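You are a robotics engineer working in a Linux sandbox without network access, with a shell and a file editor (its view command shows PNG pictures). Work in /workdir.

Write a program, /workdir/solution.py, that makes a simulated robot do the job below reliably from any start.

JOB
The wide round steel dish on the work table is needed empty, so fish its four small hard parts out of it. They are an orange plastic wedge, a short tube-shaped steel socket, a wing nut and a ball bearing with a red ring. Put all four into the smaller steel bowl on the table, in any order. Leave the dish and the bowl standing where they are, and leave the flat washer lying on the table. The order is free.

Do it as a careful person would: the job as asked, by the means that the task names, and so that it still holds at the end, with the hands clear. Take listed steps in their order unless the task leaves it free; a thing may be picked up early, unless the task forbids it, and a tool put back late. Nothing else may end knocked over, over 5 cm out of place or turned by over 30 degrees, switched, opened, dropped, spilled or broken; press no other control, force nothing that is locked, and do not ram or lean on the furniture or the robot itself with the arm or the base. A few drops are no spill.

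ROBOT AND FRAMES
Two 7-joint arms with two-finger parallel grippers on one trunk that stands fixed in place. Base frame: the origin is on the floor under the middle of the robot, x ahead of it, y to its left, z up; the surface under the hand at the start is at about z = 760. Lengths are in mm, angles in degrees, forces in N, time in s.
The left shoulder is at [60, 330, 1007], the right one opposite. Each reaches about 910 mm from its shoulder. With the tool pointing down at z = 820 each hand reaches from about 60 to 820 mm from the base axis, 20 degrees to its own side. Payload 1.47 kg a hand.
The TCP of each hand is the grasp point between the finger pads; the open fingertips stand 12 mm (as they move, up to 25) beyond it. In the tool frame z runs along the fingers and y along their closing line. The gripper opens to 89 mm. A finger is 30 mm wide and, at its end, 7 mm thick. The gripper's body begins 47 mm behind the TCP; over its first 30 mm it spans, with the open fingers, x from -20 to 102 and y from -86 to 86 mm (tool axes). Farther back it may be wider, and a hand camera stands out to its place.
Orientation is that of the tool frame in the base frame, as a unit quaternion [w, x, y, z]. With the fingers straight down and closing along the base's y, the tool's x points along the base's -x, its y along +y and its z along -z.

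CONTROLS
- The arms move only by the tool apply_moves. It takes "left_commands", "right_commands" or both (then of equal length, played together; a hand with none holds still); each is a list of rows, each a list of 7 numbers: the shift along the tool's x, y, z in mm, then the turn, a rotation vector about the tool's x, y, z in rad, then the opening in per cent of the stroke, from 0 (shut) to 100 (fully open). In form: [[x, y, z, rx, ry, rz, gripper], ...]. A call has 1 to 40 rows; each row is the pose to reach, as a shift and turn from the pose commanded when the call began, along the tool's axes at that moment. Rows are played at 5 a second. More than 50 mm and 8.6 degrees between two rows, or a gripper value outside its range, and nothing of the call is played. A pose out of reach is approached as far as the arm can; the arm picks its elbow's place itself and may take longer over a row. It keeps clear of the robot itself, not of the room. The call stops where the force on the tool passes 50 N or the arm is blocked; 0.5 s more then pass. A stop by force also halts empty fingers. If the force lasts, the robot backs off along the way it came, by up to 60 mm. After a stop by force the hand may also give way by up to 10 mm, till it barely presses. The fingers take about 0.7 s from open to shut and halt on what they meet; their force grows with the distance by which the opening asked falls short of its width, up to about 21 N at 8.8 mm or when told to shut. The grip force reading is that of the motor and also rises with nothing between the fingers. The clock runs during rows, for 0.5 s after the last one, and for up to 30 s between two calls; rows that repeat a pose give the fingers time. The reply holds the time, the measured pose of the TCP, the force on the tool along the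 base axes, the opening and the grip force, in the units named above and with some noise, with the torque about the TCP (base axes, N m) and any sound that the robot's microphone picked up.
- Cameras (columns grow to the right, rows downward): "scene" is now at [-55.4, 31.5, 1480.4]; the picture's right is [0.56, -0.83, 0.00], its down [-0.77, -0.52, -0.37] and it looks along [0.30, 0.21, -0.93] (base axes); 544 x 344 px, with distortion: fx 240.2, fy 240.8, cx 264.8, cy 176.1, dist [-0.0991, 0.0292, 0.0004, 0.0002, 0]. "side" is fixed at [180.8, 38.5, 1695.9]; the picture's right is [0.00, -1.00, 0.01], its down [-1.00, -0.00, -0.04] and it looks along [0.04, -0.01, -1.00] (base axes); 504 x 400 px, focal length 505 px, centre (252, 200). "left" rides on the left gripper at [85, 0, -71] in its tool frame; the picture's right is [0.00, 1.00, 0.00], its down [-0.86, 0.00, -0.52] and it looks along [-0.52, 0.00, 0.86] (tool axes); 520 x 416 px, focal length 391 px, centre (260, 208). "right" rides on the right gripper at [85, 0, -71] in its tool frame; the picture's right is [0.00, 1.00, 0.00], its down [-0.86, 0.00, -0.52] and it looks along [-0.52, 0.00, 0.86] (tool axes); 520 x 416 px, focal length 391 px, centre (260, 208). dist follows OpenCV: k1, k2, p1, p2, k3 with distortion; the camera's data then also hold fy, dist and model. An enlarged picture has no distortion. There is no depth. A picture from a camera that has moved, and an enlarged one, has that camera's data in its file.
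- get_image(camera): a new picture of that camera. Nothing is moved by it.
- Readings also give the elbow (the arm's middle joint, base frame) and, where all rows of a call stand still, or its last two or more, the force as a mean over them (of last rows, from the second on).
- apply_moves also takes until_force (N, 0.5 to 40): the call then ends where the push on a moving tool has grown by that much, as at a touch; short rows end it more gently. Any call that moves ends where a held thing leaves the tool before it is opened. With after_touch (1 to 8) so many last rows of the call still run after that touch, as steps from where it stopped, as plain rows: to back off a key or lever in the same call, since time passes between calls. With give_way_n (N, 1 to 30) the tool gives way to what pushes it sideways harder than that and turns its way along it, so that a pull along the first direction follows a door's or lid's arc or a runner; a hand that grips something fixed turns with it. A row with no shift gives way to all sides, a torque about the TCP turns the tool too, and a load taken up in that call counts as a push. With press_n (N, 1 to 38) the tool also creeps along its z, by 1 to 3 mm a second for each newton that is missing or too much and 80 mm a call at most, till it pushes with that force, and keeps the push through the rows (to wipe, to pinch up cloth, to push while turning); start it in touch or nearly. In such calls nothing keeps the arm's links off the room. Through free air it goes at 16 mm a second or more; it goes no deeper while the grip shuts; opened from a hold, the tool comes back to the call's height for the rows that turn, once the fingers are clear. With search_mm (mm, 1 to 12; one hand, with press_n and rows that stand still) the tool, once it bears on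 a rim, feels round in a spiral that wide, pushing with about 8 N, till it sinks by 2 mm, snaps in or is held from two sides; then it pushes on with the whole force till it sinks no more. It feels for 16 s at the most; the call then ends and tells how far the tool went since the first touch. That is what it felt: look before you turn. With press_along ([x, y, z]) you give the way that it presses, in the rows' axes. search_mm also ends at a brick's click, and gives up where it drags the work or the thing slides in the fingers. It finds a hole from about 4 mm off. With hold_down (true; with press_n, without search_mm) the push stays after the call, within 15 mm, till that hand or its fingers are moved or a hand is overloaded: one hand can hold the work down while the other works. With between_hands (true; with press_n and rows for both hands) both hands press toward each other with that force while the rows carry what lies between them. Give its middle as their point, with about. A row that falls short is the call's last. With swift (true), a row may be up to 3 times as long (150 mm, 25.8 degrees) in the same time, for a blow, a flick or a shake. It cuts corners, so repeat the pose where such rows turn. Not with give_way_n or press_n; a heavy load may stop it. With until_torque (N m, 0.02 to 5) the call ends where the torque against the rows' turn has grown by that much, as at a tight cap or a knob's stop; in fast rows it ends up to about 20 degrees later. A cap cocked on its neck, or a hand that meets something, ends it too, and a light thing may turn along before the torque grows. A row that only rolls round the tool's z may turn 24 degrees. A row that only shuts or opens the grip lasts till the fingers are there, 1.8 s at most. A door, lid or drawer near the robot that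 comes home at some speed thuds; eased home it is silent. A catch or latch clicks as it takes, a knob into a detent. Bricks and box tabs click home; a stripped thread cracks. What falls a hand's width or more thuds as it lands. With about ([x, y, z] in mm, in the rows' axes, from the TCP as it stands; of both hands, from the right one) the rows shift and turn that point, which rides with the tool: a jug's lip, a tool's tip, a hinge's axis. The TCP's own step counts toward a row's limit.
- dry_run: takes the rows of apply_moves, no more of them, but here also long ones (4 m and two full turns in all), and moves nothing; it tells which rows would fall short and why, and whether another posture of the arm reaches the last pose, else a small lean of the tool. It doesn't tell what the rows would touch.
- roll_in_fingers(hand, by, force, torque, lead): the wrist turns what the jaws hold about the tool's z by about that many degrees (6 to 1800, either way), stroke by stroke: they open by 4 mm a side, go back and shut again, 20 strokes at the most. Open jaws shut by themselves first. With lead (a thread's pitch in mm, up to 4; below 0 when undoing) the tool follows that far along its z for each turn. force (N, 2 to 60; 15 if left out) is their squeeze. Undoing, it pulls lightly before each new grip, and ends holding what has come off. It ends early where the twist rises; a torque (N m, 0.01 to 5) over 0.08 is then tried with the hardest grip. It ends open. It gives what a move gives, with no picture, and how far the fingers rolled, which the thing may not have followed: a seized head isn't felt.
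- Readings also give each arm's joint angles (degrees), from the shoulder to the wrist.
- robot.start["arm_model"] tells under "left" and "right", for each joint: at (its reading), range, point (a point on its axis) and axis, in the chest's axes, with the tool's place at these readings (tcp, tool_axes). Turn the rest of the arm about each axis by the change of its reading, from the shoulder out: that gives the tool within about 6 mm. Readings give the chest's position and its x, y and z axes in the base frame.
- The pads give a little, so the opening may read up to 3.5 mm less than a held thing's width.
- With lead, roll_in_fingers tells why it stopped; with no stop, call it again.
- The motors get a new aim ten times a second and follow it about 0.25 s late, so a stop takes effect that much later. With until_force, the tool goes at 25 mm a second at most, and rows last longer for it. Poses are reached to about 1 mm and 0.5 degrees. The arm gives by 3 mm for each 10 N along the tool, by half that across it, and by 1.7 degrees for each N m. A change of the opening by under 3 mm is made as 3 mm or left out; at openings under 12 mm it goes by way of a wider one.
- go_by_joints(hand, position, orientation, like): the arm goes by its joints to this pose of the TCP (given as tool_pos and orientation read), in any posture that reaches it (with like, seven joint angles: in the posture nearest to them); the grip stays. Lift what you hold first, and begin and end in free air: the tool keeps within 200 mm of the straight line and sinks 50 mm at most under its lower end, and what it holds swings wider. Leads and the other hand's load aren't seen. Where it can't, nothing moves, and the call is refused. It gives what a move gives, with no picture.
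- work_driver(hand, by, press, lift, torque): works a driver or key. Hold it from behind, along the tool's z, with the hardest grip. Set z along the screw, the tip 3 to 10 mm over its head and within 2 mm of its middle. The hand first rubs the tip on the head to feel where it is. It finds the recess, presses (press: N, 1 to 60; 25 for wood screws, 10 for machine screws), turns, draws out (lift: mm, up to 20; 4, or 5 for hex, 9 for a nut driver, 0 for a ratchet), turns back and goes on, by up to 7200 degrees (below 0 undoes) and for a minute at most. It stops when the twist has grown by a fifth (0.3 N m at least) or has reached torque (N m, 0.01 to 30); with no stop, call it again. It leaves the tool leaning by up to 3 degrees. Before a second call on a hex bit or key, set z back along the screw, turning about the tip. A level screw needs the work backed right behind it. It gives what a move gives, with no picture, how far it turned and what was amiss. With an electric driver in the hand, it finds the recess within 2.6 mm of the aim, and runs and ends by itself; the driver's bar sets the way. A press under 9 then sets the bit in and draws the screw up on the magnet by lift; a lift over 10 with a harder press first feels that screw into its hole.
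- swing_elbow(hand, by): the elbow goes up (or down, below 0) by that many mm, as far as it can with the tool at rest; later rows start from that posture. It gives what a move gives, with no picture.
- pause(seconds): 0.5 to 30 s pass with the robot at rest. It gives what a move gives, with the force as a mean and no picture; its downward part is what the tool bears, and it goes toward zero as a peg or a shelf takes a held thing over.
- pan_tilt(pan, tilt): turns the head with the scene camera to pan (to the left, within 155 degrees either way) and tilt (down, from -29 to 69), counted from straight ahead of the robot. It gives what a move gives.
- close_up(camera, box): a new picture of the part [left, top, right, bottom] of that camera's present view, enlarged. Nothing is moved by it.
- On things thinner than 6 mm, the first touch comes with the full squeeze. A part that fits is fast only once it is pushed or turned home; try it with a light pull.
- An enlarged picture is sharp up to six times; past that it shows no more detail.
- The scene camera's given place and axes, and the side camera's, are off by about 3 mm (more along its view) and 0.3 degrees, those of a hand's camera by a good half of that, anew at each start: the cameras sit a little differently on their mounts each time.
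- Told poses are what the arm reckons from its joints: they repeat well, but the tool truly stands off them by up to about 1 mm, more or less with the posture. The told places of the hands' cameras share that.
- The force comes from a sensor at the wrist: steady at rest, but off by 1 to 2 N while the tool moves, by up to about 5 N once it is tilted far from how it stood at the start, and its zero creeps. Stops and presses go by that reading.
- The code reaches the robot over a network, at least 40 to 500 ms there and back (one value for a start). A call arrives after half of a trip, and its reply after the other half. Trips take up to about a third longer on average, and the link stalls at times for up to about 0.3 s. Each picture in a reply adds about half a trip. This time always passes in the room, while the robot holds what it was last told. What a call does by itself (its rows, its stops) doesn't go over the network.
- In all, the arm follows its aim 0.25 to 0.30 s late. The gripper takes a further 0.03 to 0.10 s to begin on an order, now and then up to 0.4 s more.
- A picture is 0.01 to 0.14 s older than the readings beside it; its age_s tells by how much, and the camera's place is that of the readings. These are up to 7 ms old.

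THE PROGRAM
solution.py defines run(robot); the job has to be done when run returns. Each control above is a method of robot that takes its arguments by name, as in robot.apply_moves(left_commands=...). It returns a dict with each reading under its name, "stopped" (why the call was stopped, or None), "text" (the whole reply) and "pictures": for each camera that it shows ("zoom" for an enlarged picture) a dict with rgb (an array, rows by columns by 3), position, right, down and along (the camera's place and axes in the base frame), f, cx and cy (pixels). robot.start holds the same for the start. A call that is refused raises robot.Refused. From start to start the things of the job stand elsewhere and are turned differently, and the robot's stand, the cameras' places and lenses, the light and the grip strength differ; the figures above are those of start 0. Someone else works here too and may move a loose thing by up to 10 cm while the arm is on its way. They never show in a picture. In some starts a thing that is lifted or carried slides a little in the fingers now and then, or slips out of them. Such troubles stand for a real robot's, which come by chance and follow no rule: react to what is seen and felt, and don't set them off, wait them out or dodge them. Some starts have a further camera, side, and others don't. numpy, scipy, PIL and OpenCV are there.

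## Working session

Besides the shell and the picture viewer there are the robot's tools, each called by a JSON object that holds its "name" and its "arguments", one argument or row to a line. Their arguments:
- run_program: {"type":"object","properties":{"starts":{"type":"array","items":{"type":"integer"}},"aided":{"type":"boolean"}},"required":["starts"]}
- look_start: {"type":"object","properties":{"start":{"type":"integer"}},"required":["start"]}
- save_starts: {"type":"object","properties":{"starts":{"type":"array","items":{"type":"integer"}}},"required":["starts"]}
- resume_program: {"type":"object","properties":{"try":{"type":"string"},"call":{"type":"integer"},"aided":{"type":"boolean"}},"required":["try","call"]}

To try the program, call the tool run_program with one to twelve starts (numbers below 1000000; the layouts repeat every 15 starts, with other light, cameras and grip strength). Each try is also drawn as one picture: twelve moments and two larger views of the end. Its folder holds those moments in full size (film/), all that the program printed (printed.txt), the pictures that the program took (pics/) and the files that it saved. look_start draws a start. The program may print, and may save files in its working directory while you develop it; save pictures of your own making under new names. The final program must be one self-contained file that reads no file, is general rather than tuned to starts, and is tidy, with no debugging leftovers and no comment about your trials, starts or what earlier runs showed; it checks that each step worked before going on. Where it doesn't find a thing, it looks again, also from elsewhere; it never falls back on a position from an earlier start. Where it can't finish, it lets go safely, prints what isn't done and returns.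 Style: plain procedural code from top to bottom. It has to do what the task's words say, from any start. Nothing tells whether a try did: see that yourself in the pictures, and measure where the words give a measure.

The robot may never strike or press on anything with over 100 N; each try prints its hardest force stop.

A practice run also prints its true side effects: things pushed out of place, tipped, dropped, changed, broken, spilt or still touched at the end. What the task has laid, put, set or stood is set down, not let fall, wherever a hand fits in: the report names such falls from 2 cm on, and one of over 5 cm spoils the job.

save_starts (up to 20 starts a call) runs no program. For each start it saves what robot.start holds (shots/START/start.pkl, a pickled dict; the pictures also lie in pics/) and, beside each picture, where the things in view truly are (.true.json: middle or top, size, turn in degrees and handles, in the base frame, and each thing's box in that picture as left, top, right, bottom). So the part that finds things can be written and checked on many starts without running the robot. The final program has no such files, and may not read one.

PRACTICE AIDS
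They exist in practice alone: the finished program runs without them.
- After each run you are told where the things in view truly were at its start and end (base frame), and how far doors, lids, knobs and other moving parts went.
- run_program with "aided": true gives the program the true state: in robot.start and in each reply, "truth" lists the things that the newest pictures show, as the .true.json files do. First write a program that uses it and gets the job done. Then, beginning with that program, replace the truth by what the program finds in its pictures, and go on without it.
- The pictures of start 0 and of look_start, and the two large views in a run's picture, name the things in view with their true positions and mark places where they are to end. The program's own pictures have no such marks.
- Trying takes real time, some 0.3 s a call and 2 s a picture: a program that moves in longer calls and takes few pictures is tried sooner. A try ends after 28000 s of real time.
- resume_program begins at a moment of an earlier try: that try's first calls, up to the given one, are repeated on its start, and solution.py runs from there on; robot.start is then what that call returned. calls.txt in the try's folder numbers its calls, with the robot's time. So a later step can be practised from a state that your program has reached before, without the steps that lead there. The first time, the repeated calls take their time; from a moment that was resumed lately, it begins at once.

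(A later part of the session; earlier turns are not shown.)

View /workdir/view/m_scene0.png

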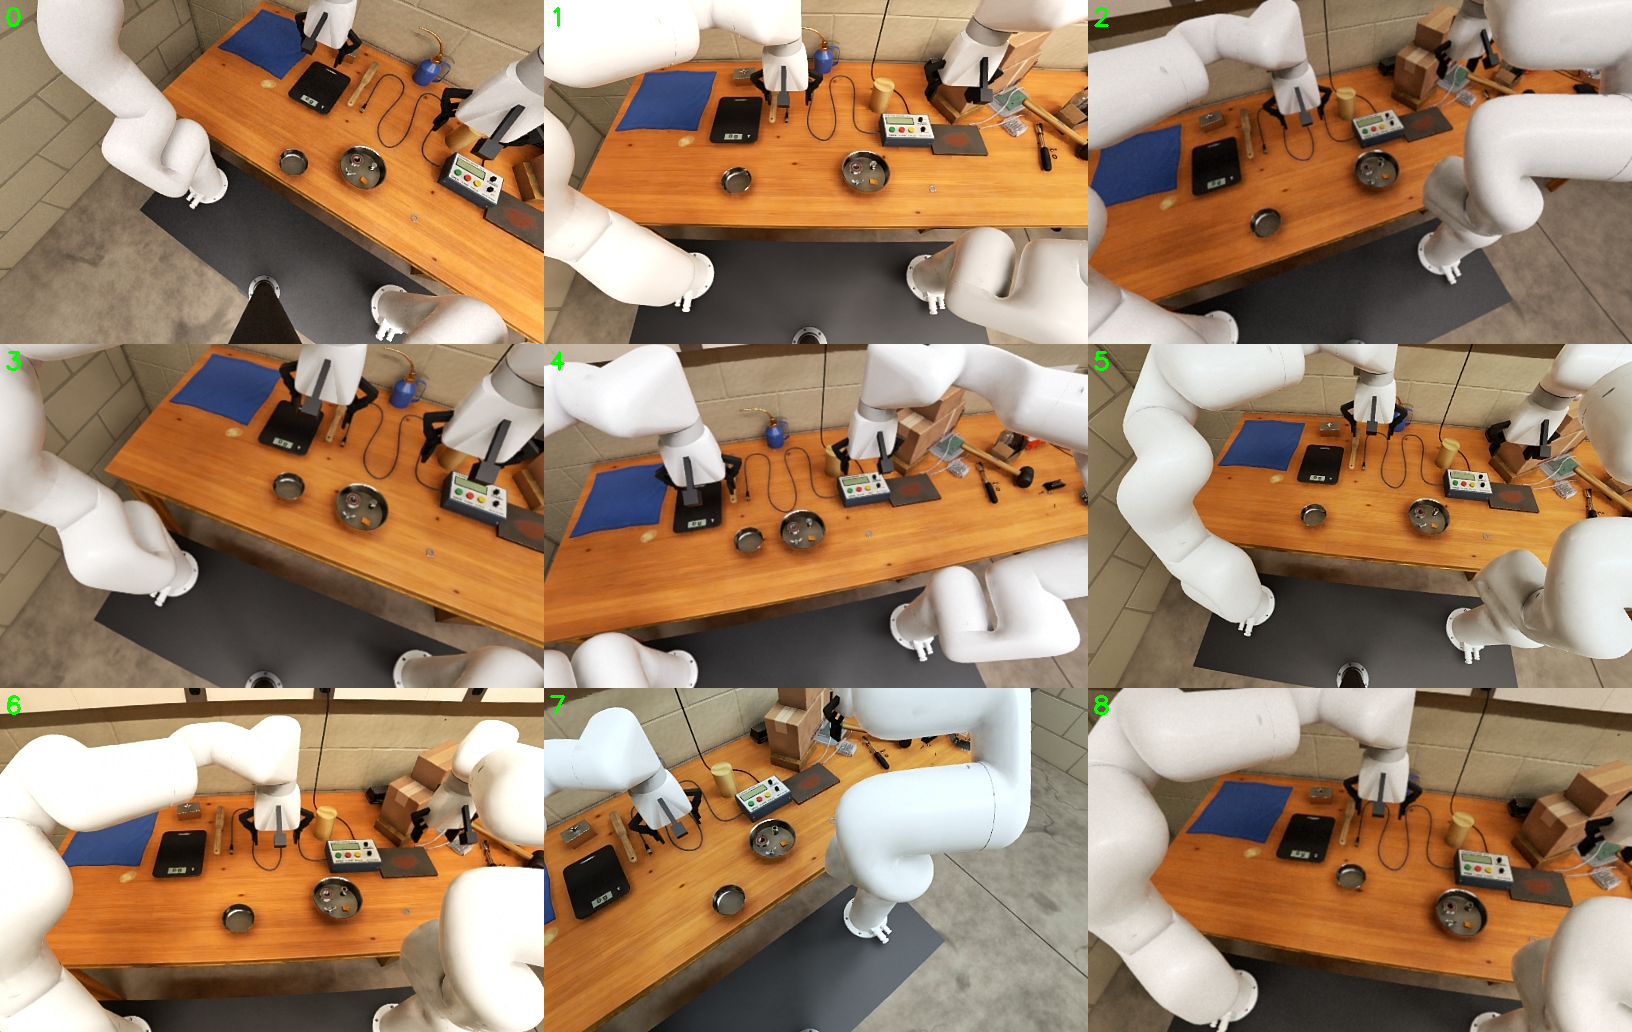

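View /workdir/view/m_scene1.png

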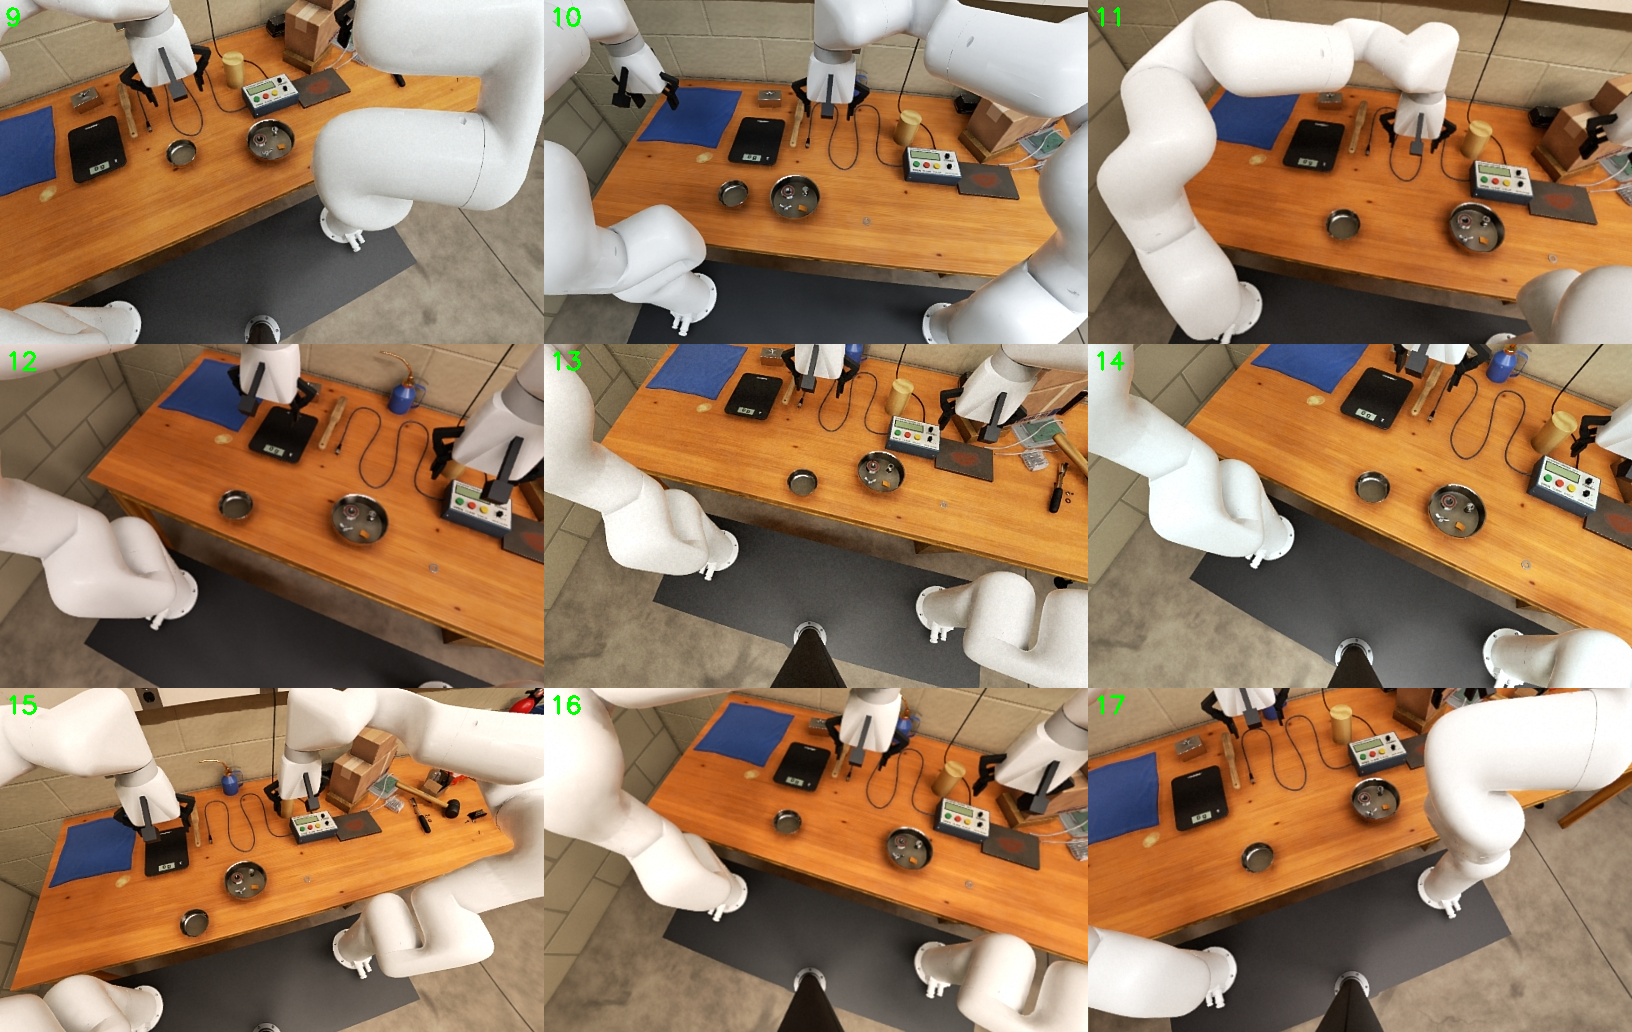

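```bash
cd /workdir; mkdir -p dev; cat > dev/motion.py <<'E'
import numpy as np, cv2, pickle
from scipy.spatial.transform import Rotation as Rot

DOWN = np.diag([-1.0, 1.0, -1.0])

def pose(state, hand):
    w, x, y, z = state[hand + "_orientation"]
    return np.array(state[hand + "_tool_pos"], float), Rot.from_quat([x, y, z, w]).as_matrix()

def tool_axes(yaw, pitch=0.0):
    return Rot.from_euler("z", yaw, degrees=True).as_matrix() @ Rot.from_euler("y", pitch, degrees=True).as_matrix() @ DOWN

def move(robot, state, hand, p, R, grip, step=40.0, hold=0, **kw):
    p0, R0 = pose(state, hand)
    d = R0.T @ (np.array(p, float) - p0)
    r = Rot.from_matrix(R0.T @ R).as_rotvec()
    n = int(max(1, np.ceil(np.linalg.norm(d) / step), np.ceil(np.degrees(np.linalg.norm(r)) / 8.0)))
    rows = [[*map(float, d * k / n), *map(float, r * k / n), float(grip)] for k in range(1, n + 1)]
    rows += [rows[-1]] * hold
    return robot.apply_moves(**{hand + "_commands": rows}, **kw)
E
cat dev/motion.py > solution.py; cat >> solution.py <<'E'

def run(robot):
    s = robot.start
    T = {t["name"]: t for t in s["truth"]}
    print(s["truth"])
    dish = np.array(T["sorting dish"]["centre"]); bowl = np.array(T["magnetic parts bowl"]["centre"])
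    log = []
    def rec(tag, r):
        print(tag, r["text"], list(r.get("pictures", {})))
        log.append((tag, r))
    p, R = pose(s, "left")
    s = move(robot, s, "left", [400, 480, 1100], R, 100); rec("park", s)
    s = move(robot, s, "right", [dish[0] + 20, dish[1], 920], tool_axes(0, 15), 100); rec("look", s)
    r = robot.get_image(camera="right"); rec("img", r)
    r = robot.close_up(camera="right", box=[130, 60, 390, 268]); rec("zoom", r)
    s = move(robot, s, "right", [dish[0], dish[1], 850], tool_axes(0, 0), 100); rec("look", s)
    r = robot.get_image(camera="right"); rec("img", r)
    s = move(robot, s, "right", [dish[0], dish[1], 850], tool_axes(0, 0), 40, hold=3); rec("look", s)
    r = robot.get_image(camera="right"); rec("img", r)
    s = move(robot, s, "right", [bowl[0] + 20, bowl[1], 900], tool_axes(0, 15), 100); rec("look", s)
    r = robot.get_image(camera="right"); rec("img", r)
    s = move(robot, s, "right", [bowl[0], bowl[1], 850], tool_axes(0, 0), 100); rec("look", s)
    r = robot.get_image(camera="right"); rec("img", r)
    pickle.dump(log, open("log.pkl", "wb"))
E
```

```text
(no output)
```

{"name": "run_program", "arguments": {
  "starts": [0],
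  "aided": true
}}

```text
start 0: the program ran to its end; ended at 14 s after 12 calls; force stops 0; side effects: none; picture: runs/002_start0/film.png
truly, at the start (base frame, mm): printed wedge middle [344.0, -83.0, 775.0], turned -90.0 degrees; magnetic parts bowl middle [262.0, 136.0, 777.0], turned 170.0 degrees; socket middle [398.0, -84.0, 785.0], turned -90.0 degrees; wing nut middle [342.0, -30.0, 781.0], turned -90.0 degrees; ball bearing middle [394.0, -30.0, 777.0], turned -90.0 degrees; kitchen scale tare button middle [514.0, 165.0, 779.0], slid to -0.0 (shut 0.0, open 2.0); kitchen scale middle [600.0, 220.0, 769.0], turned -90.0 degrees; sorting dish middle [370.0, -56.0, 781.0], turned -90.0 degrees; motor plug middle [611.0, 40.0, 768.0], turned -90.0 degrees; washer middle [330.0, -276.0, 761.0], turned -90.0 degrees; open key middle [518.0, -320.0, 820.0], slid to -0.0 (shut 0.0, open 3.0); close key middle [518.0, -353.0, 820.0], slid to -0.0 (shut 0.0, open 3.0); wire brush middle [700.0, 88.0, 780.0], turned 0.0 degrees; cycle key middle [518.0, -386.0, 820.0], slid to -0.0 (shut 0.0, open 3.0); mode switch middle [520.0, -426.0, 823.0], slid to 0.0 (shut 0.0, open 16.0); claw driver middle [540.0, -380.0, 788.0], turned -90.0 degrees
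truly, at the end (base frame, mm): printed wedge middle [344.0, -83.0, 775.0], turned -90.0 degrees; magnetic parts bowl middle [262.0, 136.0, 777.0], turned 170.0 degrees; socket middle [398.0, -84.0, 785.0], turned -90.0 degrees; wing nut middle [342.0, -30.0, 781.0], turned -90.0 degrees; ball bearing middle [394.0, -30.0, 777.0], turned -90.0 degrees; sorting dish middle [370.0, -56.0, 781.0], turned -90.0 degrees; kitchen scale tare button middle [514.0, 165.0, 779.0], slid to -0.0 (shut 0.0, open 2.0); kitchen scale middle [600.0, 220.0, 769.0], turned -90.0 degrees; motor plug middle [611.0, 40.0, 768.0], turned -90.0 degrees; washer middle [330.0, -276.0, 761.0], turned -90.0 degrees
truly, parts that move: kitchen scale tare button slides from 0 (shut) to 2 (open) mm: -0 at the start, -0 to -0 on the way, -0 at the end; open key slides from 0 (shut) to 3 (open) mm: -0 at the start, -0 to -0 on the way, -0 at the end; close key slides from 0 (shut) to 3 (open) mm: -0 at the start, -0 to -0 on the way, -0 at the end; cycle key slides from 0 (shut) to 3 (open) mm: -0 at the start, -0 to -0 on the way, -0 at the end; mode switch slides from 0 (shut) to 16 (open) mm: 0 at the start, 0 to 0 on the way, 0 at the end; driver power switch slides from 0 (shut) to 16 (open) mm: 0 at the start, 0 to 0 on the way, 0 at the end
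9.7, 1100.0]
left_orientation: [0.0, 0.0, 1.0, 0.0]
left_ft_force: [-0.2, 0.3, -0.3]
left_mean force: [-0.1, 0.22, -0.08]
left_moment: [-0.05, -0.02, 0.0]
left_finger_gap: 88.8
left_grip_force: 0.0
left_joint angles: [60.2, -48.6, -51.8, 112.4, -36.8, 100.2, -167.4]
left_elbow: [-2.9, 523.1, 1225.0]
right_tool_pos: [370.2, -56.0, 850.2]
right_orientation: [0.001, 0.0, 1.0, -0.002]
right_ft_force: [0.1, 0.1, 0.3]
right_mean force: [0.03, 0.02, 0.37]
right_moment: [-0.02, 0.01, 0.0]
right_finger_gap: 36.0
right_grip_force: 0.1
right_joint angles: [70.2, -0.2, -28.6, 138.2, -0.5, 42.0, -138.0]
right_elbow: [98.9, -296.0, 1300.0]
right joints allow a turn about the tool's z of: [310.0, -30.0]
chest position: [-0.1, -0.0, 1007.2]
chest axes: [[1.0, 0.0, 0.0], [0.0, 1.0, 0.0], [0.0, 0.0, 1.0]]
head pan, tilt: [34.0, 68.5] []
img taken ['right']
look clock: 11.5
left_tool_pos: [399.8, 479.6, 1100.0]
left_orientation: [0.0, 0.0, 1.0, 0.0]
left_ft_force: [-0.2, 0.0, -0.1]
left_moment: [-0.01, -0.03, 0.01]
left_finger_gap: 88.8
left_grip_force: 0.0
left_joint angles: [60.2, -48.6, -51.8, 112.4, -36.8, 100.2, -167.4]
left_elbow: [-2.9, 523.1, 1225.0]
right_tool_pos: [282.0, 136.1, 900.2]
right_orientation: [-0.13, 0.002, 0.991, 0.001]
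right_ft_force: [-0.2, 0.2, 0.4]
right_moment: [-0.01, -0.05, 0.01]
right_finger_gap: 88.8
right_grip_force: 0.0
right_joint angles: [77.4, 19.2, -20.5, 104.0, 20.9, 67.5, -132.1]
right_elbow: [109.0, -194.9, 1267.0]
right joints allow a turn about the tool's z of: [330.0, -40.0]
chest position: [-0.1, -0.0, 1007.2]
chest axes: [[1.0, 0.0, 0.0], [0.0, 1.0, 0.0], [0.0, 0.0, 1.0]]
head pan, tilt: [34.0, 68.5] []
img taken ['right']
look clock: 13.5
left_tool_pos: [399.8, 479.7, 1100.0]
left_orientation: [0.0, 0.0, 1.0, 0.0]
left_ft_force: [-0.1, 0.3, 0.0]
left_moment: [-0.02, -0.02, 0.02]
left_finger_gap: 88.8
left_grip_force: 0.1
left_joint angles: [60.2, -48.6, -51.8, 112.4, -36.8, 100.2, -167.4]
left_elbow: [-2.9, 523.1, 1225.0]
right_tool_pos: [261.8, 135.6, 850.4]
right_orientation: [-0.001, -0.003, 1.0, 0.002]
right_ft_force: [0.2, 0.7, 0.7]
right_moment: [-0.09, 0.04, 0.01]
right_finger_gap: 88.8
right_grip_force: 0.1
right_joint angles: [86.1, 16.4, -20.6, 117.8, 8.1, 47.0, -119.6]
right_elbow: [86.9, -201.9, 1273.9]
right joints allow a turn about the tool's z of: [320.0, -60.0]
chest position: [-0.1, -0.0, 1007.2]
chest axes: [[1.0, 0.0, 0.0], [0.0, 1.0, 0.0], [0.0, 0.0, 1.0]]
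head pan, tilt: [34.0, 68.5] []
img taken ['right']
```

```bash
cd /workdir; ls -R runs/002_start0; cat runs/002_start0/calls.txt; python3 -c "
import pickle
L=pickle.load(open('runs/002_start0/log.pkl','rb'))
for t,r in L:
    print(t,[k for k in r if not k.startswith('left')]);
    for c,p in r.get('pictures',{}).items(): print(c,{a:(b if a!='rgb' else b.shape) for a,b in p.items()})
print(L[2][1])
" | cut -c1-900
```

```text
runs/002_start0:
calls.txt
film
film.png
log.pkl
pics
printed.txt
solution.py

runs/002_start0/film:
00_0s.png
01_0s.png
02_5s.png
03_5s.png
04_5s.png
05_5s.png
06_12s.png
07_12s.png
08_12s.png
09_12s.png
10_14s.png
11_14s.png

runs/002_start0/pics:
000_left.json
000_left.png
000_right.json
000_right.png
000_scene.json
000_scene.png
000_side.json
000_side.png
003_right.json
003_right.png
004_zoom.json
004_zoom.png
007_right.json
007_right.png
009_right.json
009_right.png
012_right.json
012_right.png
014_right.json
014_right.png
1 2.4 s apply_moves
2 4.4 s apply_moves
3 4.8 s get_image
4 5.3 s close_up
5 6.7 s apply_moves
6 7.1 s get_image
7 8.9 s apply_moves
8 9.2 s get_image
9 11.5 s apply_moves
10 11.8 s get_image
11 13.5 s apply_moves
12 13.8 s get_image
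park ['stopped', 'text', 'clock', 'right_tool_pos', 'right_orientation', 'right_ft_force', 'right_moment', 'right_finger_gap', 'right_grip_force', 'right_joint angles', 'right_elbow', 'chest position', 'chest axes', 'head pan, tilt', 'truth', 'pictures']
look ['stopped', 'text', 'clock', 'right_tool_pos', 'right_orientation', 'right_ft_force', 'right_moment', 'right_finger_gap', 'right_grip_force', 'right_joint angles', 'right_elbow', "right joints allow a turn about the tool's z of", 'chest position', 'chest axes', 'head pan, tilt', 'truth', 'pictures']
img ['stopped', 'text', 'taken', 'truth', 'pictures']
right {'position': array([ 326.1,  -56.1, 1010.1]), 'right': array([-5.e-04,  1.e+00,  2.e-03]), 'down': array([ 9.594e-01, -1.000e-04,  2.821e-01]), 'along': array([ 0.2821,  0.002 , -0.9594]), 'f': 390.7, 'cx': 260.0, 'cy': 208.0, 'age_s': 0.027, 'rgb': (416, 520, 3)}
zoom ['stopped', 'text', '2.00 times; it has an f, cx and cy of its own', 'truth', 'pictures']
zoom {'position': array([ 326.1,  -56.1, 1010.1]), 'right': array([-2.0e-04,  1.0e+00,  2.4e-03]), 'down': array([ 9.593e-01, -5.000e-04,  2.824e-01]), 'along': array([ 0.2824,  0.0023, -0.9593]), 'f': 781.4, 'cx': 260.0, 'cy': 296.0, 'age_s': 0.036, 'rgb': (416, 520, 3)}
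look ['stopped', 'text', 'clock', 'right_tool_pos', 'right_orientation', 'right_ft_force', 'right_moment', 'right_finger_gap', 'right_grip_force', 'right_joint angles', 'right_elbow', "right joints allow a turn about the tool's z of", 'chest position', 'chest axes', 'head pan, tilt', 'truth', 'pictures']
img ['stopped', 'text', 'taken', 'truth', 'pictures']
right {'position': array([285.4, -56. , 921.9]), 'right': array([6.0e-04, 1.0e+00, 4.9e-03]), 'down': array([ 0.8568, -0.0031,  0.5158]), 'along': array([ 0.5158,  0.004 , -0.8568]), 'f': 390.7, 'cx': 260.0, 'cy': 208.0, 'age_s': 0.036, 'rgb': (416, 520, 3)}
look ['stopped', 'text', 'clock', 'right_tool_pos', 'right_orientation', 'right_ft_force', 'right_mean force', 'right_moment', 'right_finger_gap', 'right_grip_force', 'right_joint angles', 'right_elbow', "right joints allow a turn about the tool's z of", 'chest position', 'chest axes', 'head pan, tilt', 'truth', 'pictures']
img ['stopped', 'text', 'taken', 'truth', 'pictures']
right {'position': array([285.6, -55.4, 921.1]), 'right': array([ 9.0e-04,  1.0e+00, -1.6e-03]), 'down': array([0.8542, 0.    , 0.5199]), 'along': array([ 0.5199, -0.002 , -0.8542]), 'f': 390.7, 'cx': 260.0, 'cy': 208.0, 'age_s': 0.045, 'rgb': (416, 520, 3)}
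look ['stopped', 'text', 'clock', 'right_tool_pos', 'right_orientation', 'right_ft_force', 'right_moment', 'right_finger_gap', 'right_grip_force', 'right_joint angles', 'right_elbow', "right joints allow a turn about the tool's z of", 'chest position', 'chest axes', 'head pan, tilt', 'truth', 'pictures']
img ['stopped', 'text', 'taken', 'truth', 'pictures']
right {'position': array([218.9, 136.1, 991. ]), 'right': array([0.003 , 1.    , 0.0053]), 'down': array([ 0.9604, -0.0044,  0.2785]), 'along': array([ 0.2785,  0.0043, -0.9604]), 'f': 390.7, 'cx': 260.0, 'cy': 208.0, 'age_s': 0.049, 'rgb': (416, 520, 3)}
look ['stopped', 'text', 'clock', 'right_tool_pos', 'right_orientation', 'right_ft_force', 'right_moment', 'right_finger_gap', 'right_grip_force', 'right_joint angles', 'right_elbow', "right joints allow a turn about the tool's z of", 'chest position', 'chest axes', 'head pan, tilt', 'truth', 'pictures']
img ['stopped', 'text', 'taken', 'truth', 'pictures']
right {'position': array([177.4, 135.4, 921.3]), 'right': array([-0.0063,  1.    ,  0.0052]), 'down': array([0.8564, 0.0027, 0.5164]), 'along': array([ 0.5164,  0.0077, -0.8564]), 'f': 390.7, 'cx': 260.0, 'cy': 208.0, 'age_s': 0.035, 'rgb': (416, 520, 3)}
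{'stopped': None, 'text': 'taken', 'taken': '', 'truth': [{'name': 'printed wedge', 'centre': [344.0, -83.0, 775.0], 'size': [26.0, 16.0, 9.0], 'yaw': -90.0, 'tilt': 0, 'foot_top_z': [771.0, 780.0]}, {'name': 'magnetic parts bowl', 'centre': [262.0, 136.0, 777.0], 'size': [94.0, 92.0, 35.0], 'yaw': 170.0, 'tilt': 0, 'foot_top_z': [760.0, 795.0]}, {'name': 'socket', 'centre': [398.0, -84.0, 785.0], 'size': [19.0, 18.0, 28.0], 'yaw': -90.0, 'tilt': 0, 'foot_top_z': [771.0, 799.0]}, {'name': 'wing nut', 'centre': [342.0, -30.0, 781.0], 'size': [38.0, 12.0, 19.0], 'yaw': -90.0, 'tilt': 0, 'foot_top_z': [771.0, 790.0]}, {'name': 'ball bearing', 'centre': [394.0, -30.0, 777.0], 'size': [42.0, 42.0, 12.0], 'yaw': -90.0, 'tilt': 0, 'foot_top_z': [771.0, 783.0]}, {'name': 'sorting dish', 'centre': [370.0, -56.0, 781.0], 'size': [150.0, 146.0, 43.0], 'yaw': -90.0, 'tilt': 0, 'foot_top_z': [760.0, 
        [221, 167, 119],
        [221, 168, 119],
        ...,
        [139,  69,  19],
        [137,  67,  18],
        [137,  67,  19]],

       [[222, 167, 121],
        [220, 167, 118],
        [221, 168, 119],
        ...,
        [142,  69,  21],
        [142,  70,  23],
        [142,  71,  23]],

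       [[222, 169, 122],
        [223, 170, 121],
        [224, 171, 120],
        ...,
        [140,  69,  21],
        [138,  68,  21],
        [139,  68,  22]],

       ...,

       [[  3,   0,   1],
        [  4,   2,   3],
        [  3,   3,   3],
        ...,
        [ 13,  11,   9],
        [ 14,  12,  10],
        [ 17,  14,  12]],

       [[  2,   1,   1],
        [  5,   5,   4],
        [  4,   4,   5],
        ...,
        [ 11,   7,   8],
        [ 13,   8,   9],
        [ 14,   9,   9]],

       [[  2,   2,   2],
        [  1,   1,   1],
        [  2,   2,   3],
        ...,
        [ 12,  11,  10],
        [ 15,  12,  12],
        [ 15,  12,  12]]], shape=(416, 520, 3), dtype=uint8)}}}
```

View /workdir/runs/002_start0/film.png

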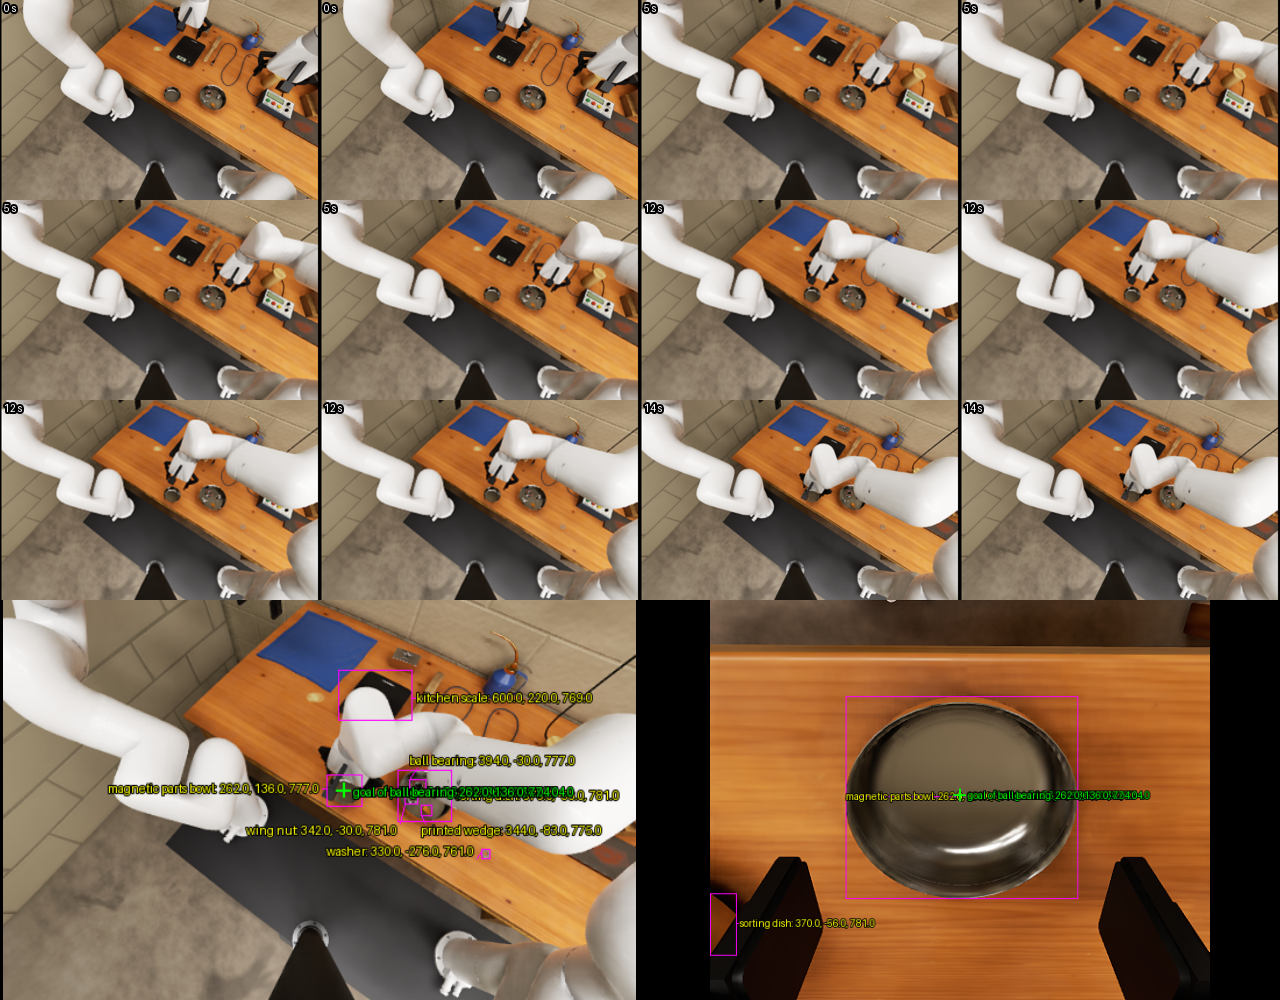

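```bash
cd /workdir; cat > dev/grid.py <<'E'
import sys, cv2, numpy as np
out=sys.argv[1]; cols=int(sys.argv[2]); fs=sys.argv[3:]
ims=[]
for f in fs:
    im=cv2.imread(f); im=cv2.resize(im,(520,416)) if im.shape[:2]!=(416,520) else im
    cv2.putText(im,'/'.join(f.split('/')[-3:]).replace('pics/',''),(3,14),0,0.45,(0,255,0),1); ims.append(im)
while len(ims)%cols: ims.append(np.zeros_like(ims[0]))
cv2.imwrite(out,np.vstack([np.hstack(ims[i:i+cols]) for i in range(0,len(ims),cols)]))
E
python3 dev/grid.py view/g.png 3 runs/002_start0/pics/0{03_right,04_zoom,07_right,09_right,12_right,14_right}.png
```

```text
(no output)
```

View /workdir/view/g.png

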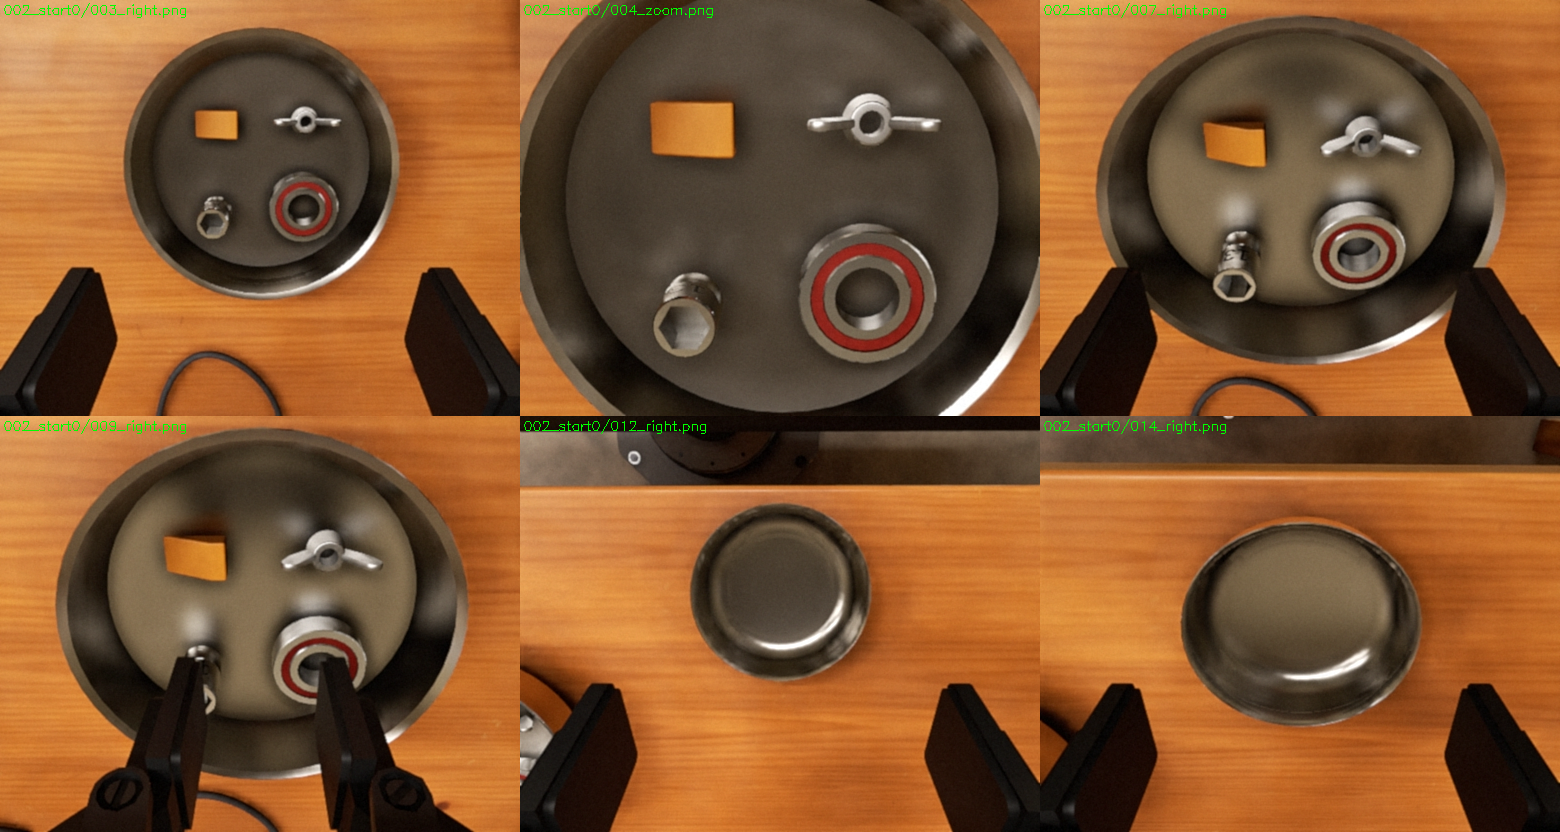

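```bash
cd /workdir; cat dev/motion.py > solution.py; cat >> solution.py <<'E'

def quat(R):
    x, y, z, w = Rot.from_matrix(R).as_quat()
    return [float(w), float(x), float(y), float(z)]

def run(robot):
    s = robot.start
    T = {t["name"]: t for t in s["truth"]}
    dish = np.array(T["sorting dish"]["centre"]); bowl = np.array(T["magnetic parts bowl"]["centre"])
    p, R = pose(s, "left")
    s = move(robot, s, "left", [400, 480, 1100], R, 100)
    for g in [100, 70, 55, 40, 28, 18, 10, 0]:
        s = move(robot, s, "right", [400, 80, 800], DOWN, g, hold=3)
        s = move(robot, s, "right", [400, 80, 765], DOWN, g, step=2, until_force=3, hold=0)
        a = s["right_tool_pos"], s["right_ft_force"], s["stopped"]
        s = robot.pause(seconds=0.5)
        print(g, s["right_finger_gap"], a, s["right_tool_pos"], s["right_mean force"])
        s = move(robot, s, "right", [400, 80, 800], DOWN, g)
    s = move(robot, s, "right", [400, 80, 850], DOWN, 0)
    for dx in [0, 12, 18, 22, 26]:
        s = move(robot, s, "right", [bowl[0] + dx, bowl[1], 830], DOWN, 0)
        s = move(robot, s, "right", [bowl[0] + dx, bowl[1], 780], DOWN, 0, step=2, until_force=2)
        a = s["right_tool_pos"], s["right_ft_force"], s["stopped"]
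        s = robot.pause(seconds=0.5)
        print("bowl", dx, a, s["right_tool_pos"], s["right_mean force"])
        s = move(robot, s, "right", [bowl[0] + dx, bowl[1], 830], DOWN, 0)
    s = move(robot, s, "right", [380, -50, 1000], DOWN, 0)
    s = robot.go_by_joints(hand="right", position=[330, 50, 1080], orientation=quat(tool_axes(90, -90)))
    for g in [0, 25, 55, 100]:
        s = move(robot, s, "right", [330, 50, 1080], tool_axes(90, -90), g, hold=4)
        r = robot.close_up(camera="side", box=[190, 30, 370, 173])
        print(g, s["right_finger_gap"], s["right_tool_pos"], s["right_orientation"])
E
```

```text
(no output)
```

{"name": "run_program", "arguments": {
  "starts": [0],
  "aided": true
}}

```text
start 0: the program ran to its end; ended at 122 s after 64 calls; force stops 0; side effects: none; picture: runs/003_start0/film.png
truly, at the start (base frame, mm): printed wedge middle [344.0, -83.0, 775.0], turned -90.0 degrees; magnetic parts bowl middle [262.0, 136.0, 777.0], turned 170.0 degrees; socket middle [398.0, -84.0, 785.0], turned -90.0 degrees; wing nut middle [342.0, -30.0, 781.0], turned -90.0 degrees; ball bearing middle [394.0, -30.0, 777.0], turned -90.0 degrees; kitchen scale tare button middle [514.0, 165.0, 779.0], slid to -0.0 (shut 0.0, open 2.0); kitchen scale middle [600.0, 220.0, 769.0], turned -90.0 degrees; sorting dish middle [370.0, -56.0, 781.0], turned -90.0 degrees; motor plug middle [611.0, 40.0, 768.0], turned -90.0 degrees; washer middle [330.0, -276.0, 761.0], turned -90.0 degrees; open key middle [518.0, -320.0, 820.0], slid to -0.0 (shut 0.0, open 3.0); close key middle [518.0, -353.0, 820.0], slid to -0.0 (shut 0.0, open 3.0); wire brush middle [700.0, 88.0, 780.0], turned 0.0 degrees; cycle key middle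 [518.0, -386.0, 820.0], slid to -0.0 (shut 0.0, open 3.0); mode switch middle [520.0, -426.0, 823.0], slid to 0.0 (shut 0.0, open 16.0); claw driver middle [540.0, -380.0, 788.0], turned -90.0 degrees
truly, at the end (base frame, mm): printed wedge middle [344.0, -83.0, 775.0], turned -90.0 degrees; magnetic parts bowl middle [262.0, 136.0, 777.0], turned 170.0 degrees; socket middle [398.0, -84.0, 785.0], turned -90.0 degrees; wing nut middle [342.0, -30.0, 781.0], turned -90.0 degrees; ball bearing middle [394.0, -30.0, 777.0], turned -90.0 degrees; sorting dish middle [370.0, -56.0, 781.0], turned -90.0 degrees; kitchen scale tare button middle [514.0, 165.0, 779.0], slid to -0.0 (shut 0.0, open 2.0); motor plug middle [611.0, 40.0, 768.0], turned -90.0 degrees; kitchen scale middle [600.0, 220.0, 769.0], turned -90.0 degrees
truly, parts that move: kitchen scale tare button slides from 0 (shut) to 2 (open) mm: -0 at the start, -0 to -0 on the way, -0 at the end; open key slides from 0 (shut) to 3 (open) mm: -0 at the start, -0 to -0 on the way, -0 at the end; close key slides from 0 (shut) to 3 (open) mm: -0 at the start, -0 to -0 on the way, -0 at the end; cycle key slides from 0 (shut) to 3 (open) mm: -0 at the start, -0 to -0 on the way, -0 at the end; mode switch slides from 0 (shut) to 16 (open) mm: 0 at the start, 0 to 0 on the way, 0 at the end; driver power switch slides from 0 (shut) to 16 (open) mm: 0 at the start, 0 to 0 on the way, 0 at the end; dowel pin slides from 0 (shut) to 16 (open) mm: 0 at the start, 0 to 0 on the way, 0 at the end
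.8 ([400.1, 79.9, 785.3], [0.4, 0.4, 1.0], "stopped in row 10 (right hand): the force on the tool changed by as much as was asked; the commanded pose now lies on the row's line, as far along as the tool got") [400.1, 79.9, 785.4] [0.19, 0.45, 0.83]
18 15.9 ([400.2, 80.3, 785.5], [0.2, 0.0, 0.8], "stopped in row 10 (right hand): the force on the tool changed by as much as was asked; the commanded pose now lies on the row's line, as far along as the tool got") [400.2, 80.3, 785.5] [0.22, -0.11, 0.56]
10 8.0 ([400.0, 79.9, 785.0], [0.0, 0.2, 0.9], "stopped in row 10 (right hand): the force on the tool changed by as much as was asked; the commanded pose now lies on the row's line, as far along as the tool got") [400.1, 79.9, 785.0] [-0.13, 0.26, 0.7]
0 0.0 ([400.1, 80.5, 784.4], [0.0, 0.1, 0.4], "stopped in row 10 (right hand): the force on the tool changed by as much as was asked; the commanded pose now lies on the row's line, as far along as the tool got") [400.1, 80.5, 784.4] [-0.02, -0.04, 0.25]
bowl 0 ([262.3, 136.6, 795.3], [-0.2, 0.0, 0.8], "stopped in row 20 (right hand): the force on the tool changed by as much as was asked; the commanded pose now lies on the row's line, as far along as the tool got") [262.3, 136.6, 795.3] [-0.29, 0.06, 0.65]
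bowl 12 ([273.3, 136.5, 795.0], [0.1, 0.0, 0.9], "stopped in row 19 (right hand): the force on the tool changed by as much as was asked; the commanded pose now lies on the row's line, as far along as the tool got") [273.3, 136.6, 795.0] [0.07, 0.08, 0.73]
bowl 18 ([280.4, 135.8, 795.4], [0.1, 0.2, 0.8], "stopped in row 19 (right hand): the force on the tool changed by as much as was asked; the commanded pose now lies on the row's line, as far along as the tool got") [280.4, 135.8, 795.4] [-0.06, 0.27, 0.5]
bowl 22 ([283.9, 136.1, 795.2], [0.0, 0.1, 1.1], "stopped in row 20 (right hand): the force on the tool changed by as much as was asked; the commanded pose now lies on the row's line, as far along as the tool got") [283.9, 136.1, 795.2] [0.07, 0.28, 0.8]
bowl 26 ([287.6, 136.6, 807.3], [-0.1, -0.2, 0.3], "stopped in row 14 (right hand): the force on the tool changed by as much as was asked; the commanded pose now lies on the row's line, as far along as the tool got") [288.0, 136.2, 807.8] [-0.2, 0.0, 0.4]
0 0.0 [329.5, 49.9, 1079.3] [0.5, -0.5, 0.5, 0.5]
25 22.0 [330.2, 50.1, 1080.5] [0.5, -0.5, 0.5, 0.5]
55 48.8 [330.2, 50.1, 1080.5] [0.5, -0.5, 0.5, 0.5]
100 88.8 [329.4, 49.9, 1079.3] [-0.5, 0.5, -0.5, -0.5]
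```

```bash
cd /workdir; sed 's/"stopped in[^"]*"/T/' runs/003_start0/printed.txt; ls runs/003_start0/pics; python3 dev/grid.py view/g.png 2 runs/003_start0/pics/*zoom.png; cat runs/003_start0/pics/*zoom.json
```

```text
100 88.8 ([400.0, 79.8, 772.2], [0.0, 0.1, 0.8], T) [400.0, 79.9, 772.3] [0.05, 0.08, 0.61]
70 62.0 ([400.0, 79.9, 780.5], [0.2, 0.2, 1.1], T) [400.0, 79.8, 780.5] [0.05, 0.18, 0.77]
55 48.8 ([400.3, 80.1, 783.0], [0.2, 0.6, 1.0], T) [400.3, 80.1, 783.0] [0.22, 0.55, 0.83]
40 36.0 ([400.6, 80.4, 784.4], [-0.2, 0.2, 0.8], T) [400.6, 80.5, 784.5] [-0.19, 0.31, 0.58]
28 24.8 ([400.1, 79.9, 785.3], [0.4, 0.4, 1.0], T) [400.1, 79.9, 785.4] [0.19, 0.45, 0.83]
18 15.9 ([400.2, 80.3, 785.5], [0.2, 0.0, 0.8], T) [400.2, 80.3, 785.5] [0.22, -0.11, 0.56]
10 8.0 ([400.0, 79.9, 785.0], [0.0, 0.2, 0.9], T) [400.1, 79.9, 785.0] [-0.13, 0.26, 0.7]
0 0.0 ([400.1, 80.5, 784.4], [0.0, 0.1, 0.4], T) [400.1, 80.5, 784.4] [-0.02, -0.04, 0.25]
bowl 0 ([262.3, 136.6, 795.3], [-0.2, 0.0, 0.8], T) [262.3, 136.6, 795.3] [-0.29, 0.06, 0.65]
bowl 12 ([273.3, 136.5, 795.0], [0.1, 0.0, 0.9], T) [273.3, 136.6, 795.0] [0.07, 0.08, 0.73]
bowl 18 ([280.4, 135.8, 795.4], [0.1, 0.2, 0.8], T) [280.4, 135.8, 795.4] [-0.06, 0.27, 0.5]
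bowl 22 ([283.9, 136.1, 795.2], [0.0, 0.1, 1.1], T) [283.9, 136.1, 795.2] [0.07, 0.28, 0.8]
bowl 26 ([287.6, 136.6, 807.3], [-0.1, -0.2, 0.3], T) [288.0, 136.2, 807.8] [-0.2, 0.0, 0.4]
0 0.0 [329.5, 49.9, 1079.3] [0.5, -0.5, 0.5, 0.5]
25 22.0 [330.2, 50.1, 1080.5] [0.5, -0.5, 0.5, 0.5]
55 48.8 [330.2, 50.1, 1080.5] [0.5, -0.5, 0.5, 0.5]
100 88.8 [329.4, 49.9, 1079.3] [-0.5, 0.5, -0.5, -0.5]
000_left.json
000_left.png
000_right.json
000_right.png
000_scene.json
000_scene.png
000_side.json
000_side.png
074_zoom.json
074_zoom.png
076_zoom.json
076_zoom.png
079_zoom.json
079_zoom.png
081_zoom.json
081_zoom.png
{"position": [180.8, 38.5, 1695.9], "right": [0.0, -0.9999, 0.0107], "down": [-0.9992, -0.0004, -0.0411], "along": [0.0411, -0.0107, -0.9991], "f": 1411.8, "cx": 173.7, "cy": 475.5, "age_s": 0.101}{"position": [180.8, 38.5, 1695.9], "right": [0.0, -0.9999, 0.0107], "down": [-0.9992, -0.0004, -0.0411], "along": [0.0411, -0.0107, -0.9991], "f": 1411.8, "cx": 173.7, "cy": 475.5, "age_s": 0.076}{"position": [180.8, 38.5, 1695.9], "right": [0.0, -0.9999, 0.0107], "down": [-0.9992, -0.0004, -0.0411], "along": [0.0411, -0.0107, -0.9991], "f": 1411.8, "cx": 173.7, "cy": 475.5, "age_s": 0.091}{"position": [180.8, 38.5, 1695.9], "right": [0.0, -0.9999, 0.0107], "down": [-0.9992, -0.0004, -0.0411], "along": [0.0411, -0.0107, -0.9991], "f": 1411.8, "cx": 173.7, "cy": 475.5, "age_s": 0.085}
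```

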